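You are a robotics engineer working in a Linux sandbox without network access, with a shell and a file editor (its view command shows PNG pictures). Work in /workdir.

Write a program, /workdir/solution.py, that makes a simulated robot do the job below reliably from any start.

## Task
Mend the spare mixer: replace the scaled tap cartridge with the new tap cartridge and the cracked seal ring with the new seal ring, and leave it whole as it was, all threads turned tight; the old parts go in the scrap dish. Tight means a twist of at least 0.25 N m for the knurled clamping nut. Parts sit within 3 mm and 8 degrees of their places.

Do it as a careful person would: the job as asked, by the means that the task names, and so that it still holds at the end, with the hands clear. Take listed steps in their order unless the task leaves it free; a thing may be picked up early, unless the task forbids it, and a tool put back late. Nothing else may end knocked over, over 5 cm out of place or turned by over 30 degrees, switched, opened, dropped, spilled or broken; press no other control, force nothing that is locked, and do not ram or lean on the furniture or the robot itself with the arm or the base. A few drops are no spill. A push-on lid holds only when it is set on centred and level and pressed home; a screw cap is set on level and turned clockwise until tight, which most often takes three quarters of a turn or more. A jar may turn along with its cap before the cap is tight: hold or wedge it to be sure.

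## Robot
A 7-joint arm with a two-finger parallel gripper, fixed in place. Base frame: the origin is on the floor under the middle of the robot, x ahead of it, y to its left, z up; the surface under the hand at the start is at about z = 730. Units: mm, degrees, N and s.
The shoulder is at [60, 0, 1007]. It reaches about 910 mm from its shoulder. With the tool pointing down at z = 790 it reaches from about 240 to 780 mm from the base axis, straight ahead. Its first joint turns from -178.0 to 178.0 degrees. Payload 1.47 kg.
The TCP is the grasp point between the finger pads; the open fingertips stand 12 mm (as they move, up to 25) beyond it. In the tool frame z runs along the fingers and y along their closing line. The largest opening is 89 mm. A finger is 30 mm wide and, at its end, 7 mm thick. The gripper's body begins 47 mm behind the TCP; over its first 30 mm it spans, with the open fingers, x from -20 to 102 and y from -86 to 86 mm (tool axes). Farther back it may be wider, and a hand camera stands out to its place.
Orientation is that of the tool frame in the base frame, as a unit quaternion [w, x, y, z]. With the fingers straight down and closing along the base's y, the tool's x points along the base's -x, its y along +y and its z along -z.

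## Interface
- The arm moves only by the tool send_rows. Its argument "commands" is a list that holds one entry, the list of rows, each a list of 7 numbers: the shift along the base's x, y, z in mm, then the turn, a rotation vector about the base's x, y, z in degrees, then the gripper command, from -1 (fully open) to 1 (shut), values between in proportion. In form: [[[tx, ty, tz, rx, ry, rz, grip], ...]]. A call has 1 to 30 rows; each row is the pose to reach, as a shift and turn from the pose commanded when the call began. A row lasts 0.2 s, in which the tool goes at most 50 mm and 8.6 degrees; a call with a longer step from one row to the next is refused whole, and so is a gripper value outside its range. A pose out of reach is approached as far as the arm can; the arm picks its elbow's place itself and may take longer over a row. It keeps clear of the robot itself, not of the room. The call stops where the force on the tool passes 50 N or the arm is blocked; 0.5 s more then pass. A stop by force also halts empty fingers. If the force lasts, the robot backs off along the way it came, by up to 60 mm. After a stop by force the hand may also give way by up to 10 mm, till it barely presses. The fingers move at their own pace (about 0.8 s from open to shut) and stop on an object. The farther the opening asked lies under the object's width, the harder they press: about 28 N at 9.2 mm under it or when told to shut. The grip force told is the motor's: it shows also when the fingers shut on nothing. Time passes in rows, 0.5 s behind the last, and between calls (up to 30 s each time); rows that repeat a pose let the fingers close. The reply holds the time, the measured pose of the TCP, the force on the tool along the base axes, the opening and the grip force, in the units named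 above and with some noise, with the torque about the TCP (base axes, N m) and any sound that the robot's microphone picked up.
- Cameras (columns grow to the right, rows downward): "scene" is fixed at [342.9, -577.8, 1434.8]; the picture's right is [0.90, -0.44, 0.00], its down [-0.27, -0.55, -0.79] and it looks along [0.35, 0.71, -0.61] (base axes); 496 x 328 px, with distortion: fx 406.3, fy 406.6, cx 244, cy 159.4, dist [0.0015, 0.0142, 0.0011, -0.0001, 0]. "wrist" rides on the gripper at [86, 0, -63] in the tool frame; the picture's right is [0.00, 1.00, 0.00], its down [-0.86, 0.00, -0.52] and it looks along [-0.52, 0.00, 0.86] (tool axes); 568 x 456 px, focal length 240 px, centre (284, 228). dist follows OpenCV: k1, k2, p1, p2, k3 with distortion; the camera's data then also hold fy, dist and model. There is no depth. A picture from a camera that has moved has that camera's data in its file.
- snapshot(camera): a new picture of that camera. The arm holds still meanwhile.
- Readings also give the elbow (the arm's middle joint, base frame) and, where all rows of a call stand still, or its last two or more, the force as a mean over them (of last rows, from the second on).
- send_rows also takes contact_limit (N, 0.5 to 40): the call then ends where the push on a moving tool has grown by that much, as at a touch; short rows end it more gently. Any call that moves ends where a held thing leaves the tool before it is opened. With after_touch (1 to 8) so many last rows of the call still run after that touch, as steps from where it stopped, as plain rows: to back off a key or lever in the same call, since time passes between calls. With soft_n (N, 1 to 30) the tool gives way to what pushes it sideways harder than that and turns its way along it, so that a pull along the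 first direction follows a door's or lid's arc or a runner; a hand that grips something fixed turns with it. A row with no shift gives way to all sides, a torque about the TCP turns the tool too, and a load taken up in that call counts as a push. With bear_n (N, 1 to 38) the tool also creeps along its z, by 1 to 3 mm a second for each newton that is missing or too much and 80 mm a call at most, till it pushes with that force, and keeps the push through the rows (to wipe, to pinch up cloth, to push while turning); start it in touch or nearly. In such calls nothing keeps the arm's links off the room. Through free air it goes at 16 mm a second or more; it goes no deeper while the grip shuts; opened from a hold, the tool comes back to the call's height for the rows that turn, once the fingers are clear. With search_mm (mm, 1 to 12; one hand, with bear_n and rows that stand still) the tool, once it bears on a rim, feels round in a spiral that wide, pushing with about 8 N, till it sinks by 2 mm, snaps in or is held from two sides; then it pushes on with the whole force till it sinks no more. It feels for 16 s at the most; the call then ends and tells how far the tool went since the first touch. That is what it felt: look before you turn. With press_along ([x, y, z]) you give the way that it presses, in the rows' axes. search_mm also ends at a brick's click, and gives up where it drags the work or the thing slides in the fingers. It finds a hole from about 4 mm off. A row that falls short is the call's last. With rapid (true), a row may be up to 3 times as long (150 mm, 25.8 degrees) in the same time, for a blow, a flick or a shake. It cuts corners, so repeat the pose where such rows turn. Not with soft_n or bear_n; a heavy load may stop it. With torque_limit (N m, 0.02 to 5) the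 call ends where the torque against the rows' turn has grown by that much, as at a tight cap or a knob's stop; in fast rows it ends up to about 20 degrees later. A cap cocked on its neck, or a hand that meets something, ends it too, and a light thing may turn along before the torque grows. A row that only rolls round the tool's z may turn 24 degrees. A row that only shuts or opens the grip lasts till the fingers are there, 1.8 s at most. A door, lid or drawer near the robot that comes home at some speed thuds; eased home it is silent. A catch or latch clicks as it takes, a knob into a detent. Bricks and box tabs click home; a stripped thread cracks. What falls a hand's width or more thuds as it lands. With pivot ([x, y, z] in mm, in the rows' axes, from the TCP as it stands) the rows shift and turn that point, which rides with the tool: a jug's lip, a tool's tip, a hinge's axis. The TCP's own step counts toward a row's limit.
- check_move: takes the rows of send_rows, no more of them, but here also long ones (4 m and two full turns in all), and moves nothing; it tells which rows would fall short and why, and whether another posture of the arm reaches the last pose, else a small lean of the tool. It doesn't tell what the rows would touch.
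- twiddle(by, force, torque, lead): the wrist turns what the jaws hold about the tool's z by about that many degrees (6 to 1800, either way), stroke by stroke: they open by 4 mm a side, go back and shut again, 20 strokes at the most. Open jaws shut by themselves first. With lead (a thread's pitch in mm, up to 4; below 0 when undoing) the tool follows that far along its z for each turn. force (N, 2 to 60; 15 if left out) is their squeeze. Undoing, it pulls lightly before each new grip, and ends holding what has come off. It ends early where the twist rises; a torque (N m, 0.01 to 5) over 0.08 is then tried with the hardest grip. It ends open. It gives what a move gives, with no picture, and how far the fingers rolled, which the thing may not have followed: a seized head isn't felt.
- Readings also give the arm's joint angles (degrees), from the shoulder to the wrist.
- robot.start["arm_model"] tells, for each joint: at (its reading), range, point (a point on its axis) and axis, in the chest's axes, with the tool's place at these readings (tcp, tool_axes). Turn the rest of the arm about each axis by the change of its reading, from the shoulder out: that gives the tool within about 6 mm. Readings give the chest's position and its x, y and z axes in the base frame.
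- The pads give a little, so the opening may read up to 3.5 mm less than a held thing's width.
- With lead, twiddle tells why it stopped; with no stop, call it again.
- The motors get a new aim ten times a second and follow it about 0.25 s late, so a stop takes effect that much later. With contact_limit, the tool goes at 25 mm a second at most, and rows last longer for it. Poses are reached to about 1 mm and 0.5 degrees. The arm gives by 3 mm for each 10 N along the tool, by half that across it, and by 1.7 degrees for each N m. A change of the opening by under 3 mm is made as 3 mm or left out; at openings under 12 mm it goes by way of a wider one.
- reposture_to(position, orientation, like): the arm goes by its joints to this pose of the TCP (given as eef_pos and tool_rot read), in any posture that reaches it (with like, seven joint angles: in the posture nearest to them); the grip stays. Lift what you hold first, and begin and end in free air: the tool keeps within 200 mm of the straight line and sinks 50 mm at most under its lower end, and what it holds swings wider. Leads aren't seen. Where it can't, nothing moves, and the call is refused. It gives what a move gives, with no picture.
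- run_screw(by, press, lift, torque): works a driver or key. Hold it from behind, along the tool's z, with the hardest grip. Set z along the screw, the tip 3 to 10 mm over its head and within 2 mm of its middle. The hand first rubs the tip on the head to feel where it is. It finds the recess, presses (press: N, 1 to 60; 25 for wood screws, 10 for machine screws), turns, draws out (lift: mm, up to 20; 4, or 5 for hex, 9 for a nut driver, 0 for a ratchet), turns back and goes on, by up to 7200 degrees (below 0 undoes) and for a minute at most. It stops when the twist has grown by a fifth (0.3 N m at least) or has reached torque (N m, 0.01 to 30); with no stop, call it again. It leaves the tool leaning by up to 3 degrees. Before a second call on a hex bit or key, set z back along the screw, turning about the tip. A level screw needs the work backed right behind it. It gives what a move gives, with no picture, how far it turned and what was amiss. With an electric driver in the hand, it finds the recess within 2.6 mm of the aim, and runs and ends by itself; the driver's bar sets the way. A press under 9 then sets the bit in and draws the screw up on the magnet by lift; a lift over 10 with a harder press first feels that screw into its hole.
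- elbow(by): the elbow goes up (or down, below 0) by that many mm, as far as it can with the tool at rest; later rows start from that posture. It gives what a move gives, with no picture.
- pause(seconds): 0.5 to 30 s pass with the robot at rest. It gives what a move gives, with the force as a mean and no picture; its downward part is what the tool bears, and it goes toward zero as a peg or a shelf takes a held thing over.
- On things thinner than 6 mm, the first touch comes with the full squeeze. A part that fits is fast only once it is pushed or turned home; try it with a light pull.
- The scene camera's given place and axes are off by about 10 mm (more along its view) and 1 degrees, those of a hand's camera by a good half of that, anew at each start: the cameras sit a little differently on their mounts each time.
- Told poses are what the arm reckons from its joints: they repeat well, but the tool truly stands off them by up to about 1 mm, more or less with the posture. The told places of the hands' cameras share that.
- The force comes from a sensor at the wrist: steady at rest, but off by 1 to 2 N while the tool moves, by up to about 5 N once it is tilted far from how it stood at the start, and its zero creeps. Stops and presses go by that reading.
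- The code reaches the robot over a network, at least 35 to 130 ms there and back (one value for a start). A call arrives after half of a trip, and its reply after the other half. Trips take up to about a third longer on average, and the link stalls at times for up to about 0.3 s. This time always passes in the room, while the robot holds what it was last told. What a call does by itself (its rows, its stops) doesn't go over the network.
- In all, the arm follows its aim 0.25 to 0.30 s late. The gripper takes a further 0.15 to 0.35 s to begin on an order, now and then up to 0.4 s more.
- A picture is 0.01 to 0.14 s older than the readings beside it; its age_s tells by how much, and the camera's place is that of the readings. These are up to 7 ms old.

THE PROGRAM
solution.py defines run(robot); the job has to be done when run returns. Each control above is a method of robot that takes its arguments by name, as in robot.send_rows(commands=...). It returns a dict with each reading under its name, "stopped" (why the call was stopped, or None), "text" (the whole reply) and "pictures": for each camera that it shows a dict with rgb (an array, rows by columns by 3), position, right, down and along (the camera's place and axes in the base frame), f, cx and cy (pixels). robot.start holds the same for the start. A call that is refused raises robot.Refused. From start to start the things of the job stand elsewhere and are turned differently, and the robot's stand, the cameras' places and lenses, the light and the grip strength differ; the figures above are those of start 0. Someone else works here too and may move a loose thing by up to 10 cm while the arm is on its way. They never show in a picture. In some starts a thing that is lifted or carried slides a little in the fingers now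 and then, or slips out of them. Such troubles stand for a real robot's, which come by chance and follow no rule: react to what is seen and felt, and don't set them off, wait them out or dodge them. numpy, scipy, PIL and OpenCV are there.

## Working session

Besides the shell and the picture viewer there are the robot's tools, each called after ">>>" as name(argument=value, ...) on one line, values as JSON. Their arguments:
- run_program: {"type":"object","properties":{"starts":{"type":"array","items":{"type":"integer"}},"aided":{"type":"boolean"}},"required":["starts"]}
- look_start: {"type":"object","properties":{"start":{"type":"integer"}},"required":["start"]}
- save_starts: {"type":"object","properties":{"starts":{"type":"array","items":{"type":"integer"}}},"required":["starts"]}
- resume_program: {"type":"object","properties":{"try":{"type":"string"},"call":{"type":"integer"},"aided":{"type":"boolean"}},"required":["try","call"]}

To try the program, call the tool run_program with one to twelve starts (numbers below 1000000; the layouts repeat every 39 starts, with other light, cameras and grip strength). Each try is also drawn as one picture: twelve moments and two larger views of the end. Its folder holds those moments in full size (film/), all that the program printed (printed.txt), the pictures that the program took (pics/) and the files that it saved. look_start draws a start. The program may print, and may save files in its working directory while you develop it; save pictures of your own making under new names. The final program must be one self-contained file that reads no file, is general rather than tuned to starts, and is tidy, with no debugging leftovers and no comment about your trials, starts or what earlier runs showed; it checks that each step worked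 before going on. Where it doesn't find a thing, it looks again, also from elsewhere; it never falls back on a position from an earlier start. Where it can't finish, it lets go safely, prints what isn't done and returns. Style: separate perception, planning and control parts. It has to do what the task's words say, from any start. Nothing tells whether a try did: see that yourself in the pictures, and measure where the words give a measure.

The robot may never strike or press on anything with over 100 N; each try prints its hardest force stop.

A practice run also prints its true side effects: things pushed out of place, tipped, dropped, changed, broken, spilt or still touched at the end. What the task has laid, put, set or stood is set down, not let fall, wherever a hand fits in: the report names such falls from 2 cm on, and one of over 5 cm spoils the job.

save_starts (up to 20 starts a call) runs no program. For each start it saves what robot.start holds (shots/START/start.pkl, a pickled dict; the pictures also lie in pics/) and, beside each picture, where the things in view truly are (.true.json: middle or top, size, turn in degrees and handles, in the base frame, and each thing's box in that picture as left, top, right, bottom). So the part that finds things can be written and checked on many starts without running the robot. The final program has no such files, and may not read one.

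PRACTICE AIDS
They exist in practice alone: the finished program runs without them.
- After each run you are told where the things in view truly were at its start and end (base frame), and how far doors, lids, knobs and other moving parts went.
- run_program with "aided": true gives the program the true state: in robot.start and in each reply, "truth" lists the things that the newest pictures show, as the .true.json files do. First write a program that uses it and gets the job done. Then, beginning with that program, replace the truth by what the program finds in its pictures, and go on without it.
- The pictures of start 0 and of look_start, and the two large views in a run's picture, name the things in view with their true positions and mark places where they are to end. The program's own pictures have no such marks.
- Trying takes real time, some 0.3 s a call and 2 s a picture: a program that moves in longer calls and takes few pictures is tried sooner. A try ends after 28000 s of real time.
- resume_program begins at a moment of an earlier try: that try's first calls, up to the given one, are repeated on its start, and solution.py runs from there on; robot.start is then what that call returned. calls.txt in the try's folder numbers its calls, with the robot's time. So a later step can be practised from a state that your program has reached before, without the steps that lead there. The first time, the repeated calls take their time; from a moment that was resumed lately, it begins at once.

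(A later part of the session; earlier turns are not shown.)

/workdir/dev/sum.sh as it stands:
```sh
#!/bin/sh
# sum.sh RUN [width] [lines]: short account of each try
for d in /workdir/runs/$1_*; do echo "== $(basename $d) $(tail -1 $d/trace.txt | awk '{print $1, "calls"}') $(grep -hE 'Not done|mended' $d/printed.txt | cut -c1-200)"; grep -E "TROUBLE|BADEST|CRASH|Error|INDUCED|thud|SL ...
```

>>> run_program(starts=[0,1,2,3,4,5,7,8], aided=true)

```text
start 0: the program ran to its end; ended at 4513 s after 1399 calls; force stops 0; side effects: old cartridge was dropped, not set down; picture: runs/044_start0/film.png
truly, at the start (base frame, mm): new tap cartridge middle [674.0, 258.0, 764.0], turned 98.0 degrees; new seal ring middle [471.0, 36.0, 734.0], turned 53.0 degrees; dome cover middle [665.0, 58.0, 854.0], turned -90.0 degrees; tap handle middle [665.0, 19.0, 889.0], turned -90.0 degrees; scrap dish top [706.0, -168.0, 734.0], turned -92.0 degrees
truly, at the end (base frame, mm): dome cover middle [665.0, 58.0, 854.0], turned -95.0 degrees; tap handle middle [665.0, 19.0, 889.0], turned -90.0 degrees; scaled tap cartridge middle [531.0, -121.0, 748.0], turned -69.0 degrees; cracked seal ring middle [712.0, -179.0, 738.0], turned 156.0 degrees; scrap dish top [712.0, -168.0, 734.0], turned -92.0 degrees; tap leaflet middle [921.0, 2.0, 863.0], turned -87.0 degrees; scrap dish middle [712.0, -168.0, 744.0], turned -92.0 degrees
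Not done: put the old parts in the scrap dish (the scaled cartridge is nowhere to be seen); see that the old parts are in the scrap dish (the scaled cartridge is nowhere to be seen)

start 1: the program ran to its end; ended at 1107 s after 395 calls; force stops 0; side effects: none; picture: runs/044_start1/film.png
truly, at the start (base frame, mm): new tap cartridge middle [714.0, 239.0, 764.0], turned -175.0 degrees; new seal ring middle [506.0, 96.0, 734.0], turned 70.0 degrees; dome cover middle [615.0, 8.0, 854.0], turned -90.0 degrees; tap handle middle [615.0, -31.0, 889.0], turned -90.0 degrees; scrap dish top [632.0, -182.0, 734.0], turned -67.0 degrees
truly, at the end (base frame, mm): dome cover middle [615.0, 8.0, 854.0], turned -89.0 degrees; tap handle middle [615.0, -31.0, 889.0], turned -89.0 degrees; scaled tap cartridge middle [643.0, -144.0, 768.0], turned -100.0 degrees; cracked seal ring middle [639.0, -192.0, 738.0], turned -147.0 degrees; scrap dish top [633.0, -181.0, 734.0], turned -67.0 degrees; tap leaflet middle [862.0, -129.0, 863.0], turned -88.0 degrees; scrap dish middle [633.0, -181.0, 744.0], turned -67.0 degrees
The mixer is mended.

start 2: the program ran to its end; ended at 856 s after 310 calls; force stops 0; side effects: none; picture: runs/044_start2/film.png
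truly, at the start (base frame, mm): new tap cartridge middle [726.0, 219.0, 764.0], turned -176.0 degrees; new seal ring middle [470.0, 222.0, 734.0], turned -30.0 degrees; dome cover middle [615.0, 58.0, 854.0], turned -90.0 degrees; tap handle middle [615.0, 19.0, 889.0], turned -90.0 degrees; scrap dish top [630.0, -181.0, 734.0], turned -123.0 degrees
truly, at the end (base frame, mm): dome cover middle [615.0, 58.0, 854.0], turned -90.0 degrees; tap handle middle [616.0, 19.0, 889.0], turned -89.0 degrees; scaled tap cartridge middle [621.0, -191.0, 768.0], turned 179.0 degrees; cracked seal ring middle [621.0, -191.0, 738.0], turned 177.0 degrees; scrap dish top [630.0, -181.0, 734.0], turned -123.0 degrees; tap leaflet middle [874.0, 28.0, 863.0], turned -90.0 degrees; scrap dish middle [630.0, -181.0, 744.0], turned -123.0 degrees
The mixer is mended.

start 3: the program ran to its end; ended at 846 s after 302 calls; force stops 0; side effects: none; picture: runs/044_start3/film.png
truly, at the start (base frame, mm): new tap cartridge middle [673.0, -97.0, 764.0], turned 35.0 degrees; new seal ring middle [739.0, 206.0, 734.0], turned 57.0 degrees; dome cover middle [615.0, 8.0, 854.0], turned -90.0 degrees; tap handle middle [615.0, -31.0, 889.0], turned -90.0 degrees; scrap dish top [521.0, -218.0, 734.0], turned -65.0 degrees
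truly, at the end (base frame, mm): dome cover middle [615.0, 8.0, 854.0], turned -97.0 degrees; tap handle middle [616.0, -31.0, 889.0], turned -88.0 degrees; scaled tap cartridge middle [523.0, -216.0, 768.0], turned 147.0 degrees; cracked seal ring middle [523.0, -216.0, 738.0], turned 144.0 degrees; scrap dish top [521.0, -218.0, 734.0], turned -65.0 degrees; tap leaflet middle [860.0, -64.0, 863.0], turned -86.0 degrees; scrap dish middle [521.0, -218.0, 744.0], turned -65.0 degrees
The mixer is mended.

start 4: the program ran to its end; ended at 900 s after 336 calls; force stops 0; side effects: none; picture: runs/044_start4/film.png
truly, at the start (base frame, mm): new tap cartridge middle [520.0, 18.0, 764.0], turned 2.0 degrees; new seal ring middle [674.0, 190.0, 734.0], turned 96.0 degrees; dome cover middle [715.0, 58.0, 854.0], turned -90.0 degrees; tap handle middle [715.0, 19.0, 889.0], turned -90.0 degrees; scrap dish top [673.0, -128.0, 734.0], turned -66.0 degrees; scrap dish middle [673.0, -128.0, 744.0], turned -66.0 degrees
truly, at the end (base frame, mm): dome cover middle [715.0, 58.0, 854.0], turned -150.0 degrees; tap handle middle [714.0, 19.0, 889.0], turned -91.0 degrees; scaled tap cartridge middle [672.0, -144.0, 768.0], turned 148.0 degrees; cracked seal ring middle [672.0, -145.0, 738.0], turned 148.0 degrees; scrap dish top [673.0, -128.0, 734.0], turned -66.0 degrees; tap leaflet middle [936.0, 102.0, 863.0], turned -95.0 degrees; scrap dish middle [673.0, -128.0, 744.0], turned -66.0 degrees
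The mixer is mended.

start 5: the program ran to its end; ended at 1878 s after 509 calls; force stops 0; side effects: none; picture: runs/044_start5/film.png
truly, at the start (base frame, mm): new tap cartridge middle [742.0, 158.0, 764.0], turned -40.0 degrees; new seal ring middle [479.0, 154.0, 734.0], turned -160.0 degrees; dome cover middle [715.0, 58.0, 854.0], turned -90.0 degrees; tap handle middle [715.0, 19.0, 889.0], turned -90.0 degrees; scrap dish top [702.0, -299.0, 734.0], turned -83.0 degrees
truly, at the end (base frame, mm): new tap cartridge middle [742.0, 158.0, 764.0], turned -40.0 degrees; new seal ring middle [479.0, 154.0, 734.0], turned -160.0 degrees; knurled clamping nut middle [515.0, -92.0, 742.0], turned 120.0 degrees; dome cover middle [615.0, 182.0, 750.0], turned -60.0 degrees; tap handle middle [584.0, 0.0, 743.0], turned -60.0 degrees; scaled tap cartridge middle [716.0, 58.0, 862.0], turned -79.0 degrees; cracked seal ring middle [715.0, 58.0, 836.0], turned -74.0 degrees; scrap dish top [702.0, -299.0, 734.0], turned -83.0 degrees; tap leaflet middle [974.0, 9.0, 863.0], turned -89.0 degrees; scrap dish middle [702.0, -299.0, 744.0], turned -83.0 degrees
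Not done: take the scaled cartridge and the cracked ring out (the scaled cartridge is nowhere to be seen); put the old parts in the scrap dish; fit the new cartridge; fit the new ring; screw the clamping nut tight; press the dome cover on; press the handle on; see that the old parts are in the scrap dish; see that the mixer is whole

start 7: the program ran to its end; ended at 1121 s after 385 calls; force stops 0; side effects: none; picture: runs/044_start7/film.png
truly, at the start (base frame, mm): new tap cartridge middle [516.0, 390.0, 764.0], turned -7.0 degrees; new seal ring middle [539.0, 132.0, 734.0], turned 90.0 degrees; dome cover middle [665.0, 107.0, 854.0], turned -90.0 degrees; tap handle middle [665.0, 68.0, 889.0], turned -90.0 degrees; scrap dish top [660.0, -136.0, 734.0], turned -62.0 degrees
truly, at the end (base frame, mm): dome cover middle [665.0, 107.0, 854.0], turned 171.0 degrees; tap handle middle [665.0, 69.0, 889.0], turned -91.0 degrees; scaled tap cartridge middle [670.0, -148.0, 768.0], turned 119.0 degrees; cracked seal ring middle [671.0, -148.0, 738.0], turned 122.0 degrees; scrap dish top [660.0, -136.0, 734.0], turned -62.0 degrees; tap leaflet middle [822.0, 196.0, 863.0], turned -90.0 degrees; scrap dish middle [660.0, -136.0, 744.0], turned -62.0 degrees
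The mixer is mended.

start 8: the program ran to its end; ended at 2656 s after 600 calls; force stops 0; side effects: none; picture: runs/044_start8/film.png
truly, at the start (base frame, mm): new tap cartridge middle [746.0, 312.0, 764.0], turned -19.0 degrees; new seal ring middle [412.0, 171.0, 734.0], turned 35.0 degrees; dome cover middle [615.0, 108.0, 854.0], turned -90.0 degrees; tap handle middle [615.0, 69.0, 889.0], turned -90.0 degrees; scrap dish top [549.0, -189.0, 734.0], turned -65.0 degrees
truly, at the end (base frame, mm): new tap cartridge middle [746.0, 312.0, 764.0], turned -19.0 degrees; new seal ring middle [412.0, 171.0, 734.0], turned 35.0 degrees; dome cover middle [615.0, 108.0, 854.0], turned -90.0 degrees; tap handle middle [421.0, 44.0, 747.0], turned -156.0 degrees; scaled tap cartridge middle [614.0, 108.0, 856.0], turned -90.0 degrees; scrap dish top [549.0, -189.0, 734.0], turned -65.0 degrees; tap leaflet middle [820.0, 4.0, 863.0], turned -101.0 degrees; scrap dish middle [549.0, -189.0, 744.0], turned -65.0 degrees
Not done: take the handle off (the handle is nowhere to be seen); take the dome cover off; undo the clamping nut; take the scaled cartridge and the cracked ring out; put the old parts in the scrap dish; fit the new cartridge; fit the new ring; screw the clamping nut tight; press the dome cover on; press the handle on; see that the old parts are in the scrap dish; see that the mixer is whole
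```

```bash
cd /workdir; dev/sum.sh 044 170 14
```

```text
== 044_start0 1399 calls Not done: put the old parts in the scrap dish (the scaled cartridge is nowhere to be seen); see that the old parts are in the scrap dish (the scaled cartridge is nowhere to be seen)
 82 INDUCED DROP ['clamping nut'] [577.7 213.4 922.7] w 0.0
 82 TROUBLE Lost the part slipped out of the fingers at [577.7 213.4 922.7] w 0.0
 92 confirmed True 0.55/0.17/0.30 [561.9 223.6 741.5] yaw 1 tilt 0 | err [-0.1 0.6 -0.5] truth yaw 89 tilt 0
 133 INDUCED DROP ['cracked ring'] [ 544.3 -196.3 782.7] w 48.0
 133 TROUBLE Lost the part slipped out of the fingers at [ 544.3 -196.3 782.7] w 48.0
 148 INDUCED DROP ['cracked ring'] [ 543.7 -195.2 782.6] w 47.3
 148 TROUBLE Lost the part slipped out of the fingers at [ 543.7 -195.2 782.6] w 47.3
 169 shift_aside scaled cartridge
 193 hold SLID [ 1.1 -0.4 -5.7] 0.26 [ 704.9 -182.1 818.5] yaw 92 tilt 22 | err [-1.1 -3.1 -2.5] truth yaw 160 tilt 15 BADEST
 209 INDUCED DROP ['scaled cartridge'] [ 657. -115.2 915.4] w 0.0
 209 TROUBLE Lost the part slipped out of the fingers at [ 657. -115.2 915.4] w 0.0
 215 locate scaled cartridge [215] 0.31/0.27 [ 709.4 -187.6 768. ] yaw 38 tilt 0 | err [181.4 -72.6 20. ] truth yaw -67 tilt 90 BADEST 4.9s
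 221 confirmed False 0.17/0.26 none
 295 TROUBLE Trouble the scaled cartridge is nowhere to be seen at [319.7 440. 900.7] w 53.5
== 044_start1 395 calls The mixer is mended.
 16 locate new cartridge [9, 12, 14, 16] 0.42/0.15 [714.8 235.3 764. ] yaw 40 tilt 0 | err [ 0.8 -3.7 -0. ] truth yaw -175 tilt 0 BADEST 7.8s
 84 INDUCED DROP ['clamping nut'] [614.5 7.1 913.9] w 0.0
 84 TROUBLE Lost the part slipped out of the fingers at [614.5 7.1 913.9] w 0.0
 94 on mixer clamping nut [90, 92, 94] 0.54 [614.5 7. 856.7] yaw 64 tilt 1 | err [-0.5 -1. -0.3] truth yaw 177 tilt 0 6.3s
 101 INDUCED DROP ['clamping nut'] [614.5 7.2 881.3] w 47.2
 101 TROUBLE Lost the part slipped out of the fingers at [614.5 7.2 881.3] w 47.2
 111 on mixer clamping nut [107, 109, 111] 0.54 [614.6 6.9 856.4] yaw 62 tilt 2 | err [-0.4 -1.1 -0.6] truth yaw 178 tilt 0 6.8s
 118 INDUCED DROP ['clamping nut'] [614.9 7.5 874. ] w 46.8
 118 TROUBLE Lost the part slipped out of the fingers at [614.9 7.5 874. ] w 46.8
 128 on mixer clamping nut [124, 126, 128] 0.55 [614.8 7. 856.7] yaw 61 tilt 2 | err [-0.2 -1. -0.3] truth yaw 178 tilt 0 6.8s
 136 INDUCED DROP ['clamping nut'] [614.5 7.8 923.1] w 0.0
 136 TROUBLE Lost the part slipped out of the fingers at [614.5 7.8 923.1] w 0.0
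 145 on mixer clamping nut [141, 143, 145] 0.54 [614.4 7. 856.3] yaw 62 tilt 2 | err [-0.6 -1. -0.7] truth yaw 176 tilt 0 6.4s
 157 INDUCED DROP ['clamping nut'] [690. 132.1 788.3] w 0.0
== 044_start2 310 calls The mixer is mended.
 111 INDUCED DROP ['scaled cartridge', 'cracked ring'] [616. 57.6 900.5] w 8.9
 111 TROUBLE Lost the part slipped out of the fingers at [616. 57.6 900.5] w 8.9
 121 on mixer scaled cartridge [117, 119, 121] 0.33 [614.6 57.4 855. ] yaw -87 tilt 0 | err [ 0.6 -0.6 -1. ] truth yaw -90 tilt 0 24.9s
 131 INDUCED DROP ['scaled cartridge', 'cracked ring'] [615. 57.9 898.5] w 8.9
 131 TROUBLE Lost the part slipped out of the fingers at [615. 57.9 898.5] w 8.9
 141 on mixer scaled cartridge [137, 139, 141] 0.33 [614.6 57.5 855.1] yaw -87 tilt 0 | err [ 0.6 -0.5 -0.9] truth yaw -87 tilt 0 24.5s
 206 hold SLID [ 0.5 -0.1 -1.8] 0.37 [622. 58.4 911.5] yaw -88 tilt 3 | err [-0. 0.4 0.5] truth yaw 31 tilt 4
 296 hold SLID [-0.6 0. 0.4] 0.45 [614. 18.1 919.6] yaw -91 tilt 1 | err [-1. -0.9 -0.4] truth yaw -91 tilt 0
== 044_start3 302 calls The mixer is mended.
 37 INDUCED DROP ['dome cover'] [614.9 7.1 865.8] w 53.6
 37 TROUBLE Lost the part slipped out of the fingers at [614.9 7.1 865.8] w 53.6
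 47 on mixer dome cover [43, 45, 47] 0.32 [615. 7.4 855.8] yaw -87 tilt 1 | err [ 0. 0.4 -0.2] truth yaw -94 tilt 0 9.1s
 101 INDUCED DROP ['clamping nut'] [413.6 132.6 803.9] w 0.0
 101 TROUBLE Lost the part slipped out of the fingers at [413.6 132.6 803.9] w 0.0
 110 confirmed True 0.60/0.12/0.33 [413.3 132.7 741.5] yaw 1 tilt 0 | err [ 0.3 -0.3 -0.5] truth yaw 53 tilt 0
 183 TROUBLE Trouble the fingers did not get hold of the new ring at [735.4 183.6 783.6] w 22.1
 189 confirmed True 0.55 [673.8 251.4 734. ] yaw 0 tilt 0 | err [ 0.8 -0.6 -0. ] truth yaw 58 tilt 0
== 044_start4 336 calls The mixer is mended.
 15 locate scrap dish [8, 11, 13, 15] 0.43 [ 676. -126.1 743.8] yaw -63 tilt 0 | err [3. 1.9 0. ] truth yaw -66 tilt 0 BADEST 2.3s
 81 INDUCED DROP ['clamping nut'] [715.5 58. 893.6] w 24.0
 81 TROUBLE Lost the part slipped out of the fingers at [715.5 58. 893.6] w 24.0
 91 on mixer clamping nut [87, 89, 91] 0.57 [715. 58.4 856.6] yaw 65 tilt 1 | err [-0. 0.4 -0.4] truth yaw 176 tilt 0 6.3s
 98 hold SLID [-1.2 -0. 6.9] 0.47 [ 488.6 -115.8 814.1] yaw -30 tilt 1 | err [-0.4 1.2 -1.9] truth yaw 83 tilt 2
 252 TROUBLE Lost the part slipped out of the fingers at [565.7 258.2 889.9] w 0.0
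 261 confirmed True 0.42/0.24/0.19 [589.2 226.5 750.5] yaw 0 tilt 0 | err [0.2 0.5 0.5] truth yaw -63 tilt 0
 269 INDUCED DROP ['dome cover'] [589.1 226.6 763.9] w 52.8
 269 TROUBLE Lost the part slipped out of the fingers at [589.1 226.6 763.9] w 52.8
 279 confirmed True 0.40/0.23/0.20 [589.4 226.9 750.5] yaw 0 tilt 0 | err [0.4 0.9 0.5] truth yaw -60 tilt 0
 287 INDUCED DROP ['dome cover'] [589.3 227.1 763.4] w 52.8
 287 TROUBLE Lost the part slipped out of the fingers at [589.3 227.1 763.4] w 52.8
 297 confirmed True 0.42/0.26/0.19 [589.2 227.4 750.5] yaw -0 tilt 0 | err [0.2 0.4 0.5] truth yaw -60 tilt 0
== 044_start5 509 calls Not done: take the scaled cartridge and the cracked ring out (the scaled cartridge is nowhere to be seen); put the old parts in the scrap dish; fit the new cartridge; fit the new ring; screw the clamp
 30 confirmed True 0.42 [ 704.1 -299.5 743.8] yaw -82 tilt 0 | err [ 2.1 -0.5 0. ] truth yaw -83 tilt 0
 37 INDUCED DROP ['handle'] [715.3 58.2 908.7] w 43.8
 37 TROUBLE Lost the part slipped out of the fingers at [715.3 58.2 908.7] w 43.8
 47 on mixer handle [43, 45, 47] 0.44 [716.1 18.6 890.8] yaw -89 tilt 1 | err [ 0.1 -0.4 0.8] truth yaw -89 tilt 0 17.1s
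 133 INDUCED DROP ['scaled cartridge', 'cracked ring'] [715.1 58.1 950.6] w 0.0
 133 TROUBLE Lost the part slipped out of the fingers at [715.1 58.1 950.6] w 0.0
 142 on mixer scaled cartridge [138, 140, 142] 0.28 [714.5 58.6 855.3] yaw -88 tilt 1 | err [ 0.5 0.6 -0.7] truth yaw -89 tilt 0 22.0s
 150 * send_rows {} [716.1 57.6 899.1] F [ 4.3 0.3 -3.4] w 9.1 j7 -83 stopped in row 14: the arm was blocked
 151 TROUBLE Lost the part slipped out of the fingers at [715.1 58.1 941.3] w 0.0
 160 on mixer scaled cartridge [156, 158, 160] 0.29 [714.8 58.3 854.6] yaw -89 tilt 1 | err [ 0.8 0.3 -1.4] truth yaw -89 tilt 0 23.5s
 171 INDUCED DROP ['scaled cartridge', 'cracked ring'] [715.3 57.1 949.6] w 0.0
 171 TROUBLE Lost the part slipped out of the fingers at [715.3 57.1 949.6] w 0.0
 180 on mixer scaled cartridge [176, 178, 180] 0.23 [716.2 58.3 860.9] yaw -75 tilt 4 | err [ 0.2 0.3 -1.1] truth yaw -79 tilt 5 21.8s
 246 confirmed False 0.00/0.10 none
== 044_start7 385 calls The mixer is mended.
 37 TROUBLE Lost the part slipped out of the fingers at [592.7 257.9 795.1] w 0.0
 46 confirmed True 0.34/0.17/0.12 [595.9 250.6 750.5] yaw 3 tilt 0 | err [-0.1 0.6 0.5] truth yaw -97 tilt 0
 85 INDUCED DROP ['clamping nut'] [465.2 234.1 837.6] w 0.0
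 85 TROUBLE Lost the part slipped out of the fingers at [465.2 234.1 837.6] w 0.0
 94 confirmed True 0.54/0.14/0.29 [465.5 234.3 741.5] yaw -1 tilt 0 | err [-0.5 0.3 -0.5] truth yaw 33 tilt 0
 114 INDUCED DROP ['scaled cartridge', 'cracked ring'] [665.3 107.7 902. ] w 9.3
 114 TROUBLE Lost the part slipped out of the fingers at [665.3 107.7 902. ] w 9.3
 124 on mixer scaled cartridge [120, 122, 124] 0.29 [664.2 108.3 854.5] yaw -90 tilt 0 | err [ 0.2 0.3 -1.5] truth yaw -90 tilt 0 24.4s
 134 INDUCED DROP ['scaled cartridge', 'cracked ring'] [664.6 108.2 908.8] w 9.0
 134 TROUBLE Lost the part slipped out of the fingers at [664.6 108.2 908.8] w 9.0
 144 on mixer scaled cartridge [140, 142, 144] 0.30 [663.6 108.1 854.4] yaw -89 tilt 0 | err [-0.4 1.1 -1.6] truth yaw -90 tilt 0 25.5s
 161 lowered False [-0.1 0.2 9.1]
 338 INDUCED DROP ['handle'] [539.4 8.8 763. ] w 43.2
 338 TROUBLE Lost the part slipped out of the fingers at [539.4 8.8 763. ] w 43.2
== 044_start8 600 calls Not done: take the handle off (the handle is nowhere to be seen); take the dome cover off; undo the clamping nut; take the scaled cartridge and the cracked ring out; put the old parts in the scrap dis
 26 INDUCED DROP ['handle'] [464.6 57.4 836. ] w 0.0
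 26 TROUBLE Lost the part slipped out of the fingers at [464.6 57.4 836. ] w 0.0
 33 locate handle [33] 0.21/0.46 [415.8 208.8 743. ] yaw 90 tilt 180 | err [ -5.2 164.8 -4. ] truth yaw -156 tilt 90 BADEST 8.3s
 37 confirmed False 0.12/0.25 none
 122 TROUBLE Trouble the handle is nowhere to be seen at [270.2 507.8 906.6] w 64.0
 128 on mixer handle [124, 126, 128] -0.10 [625.6 64. 868.7] yaw -83 tilt 35 | err [204.6 20. 121.7] truth yaw -156 tilt 90 bad 16.6s
 133 locate handle [133] 0.18/0.46 [414.8 208.9 743. ] yaw 91 tilt 180 | err [ -6.2 164.9 -4. ] truth yaw -156 tilt 90 BADEST 8.0s
 139 confirmed False 0.14/0.26 none
 217 TROUBLE Trouble the handle is nowhere to be seen at [269.6 507.4 907.1] w 64.0
 223 on mixer handle [219, 221, 223] -0.11 [614. 61.8 873.8] yaw -88 tilt 23 | err [193. 17.8 126.8] truth yaw -156 tilt 90 bad 15.5s
 228 locate handle [228] 0.21/0.46 [421.7 208.5 743. ] yaw 81 tilt 180 | err [ 0.7 164.5 -4. ] truth yaw -156 tilt 90 BADEST 8.2s
 232 confirmed False 0.10/0.24 none
 311 TROUBLE Trouble the handle is nowhere to be seen at [269.4 507.9 907.4] w 64.0
 317 on mixer handle [313, 315, 317] -0.11 [613.7 62.1 874.3] yaw -89 tilt 24 | err [192.7 18.1 127.3] truth yaw -156 tilt 90 bad 16.1s
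```

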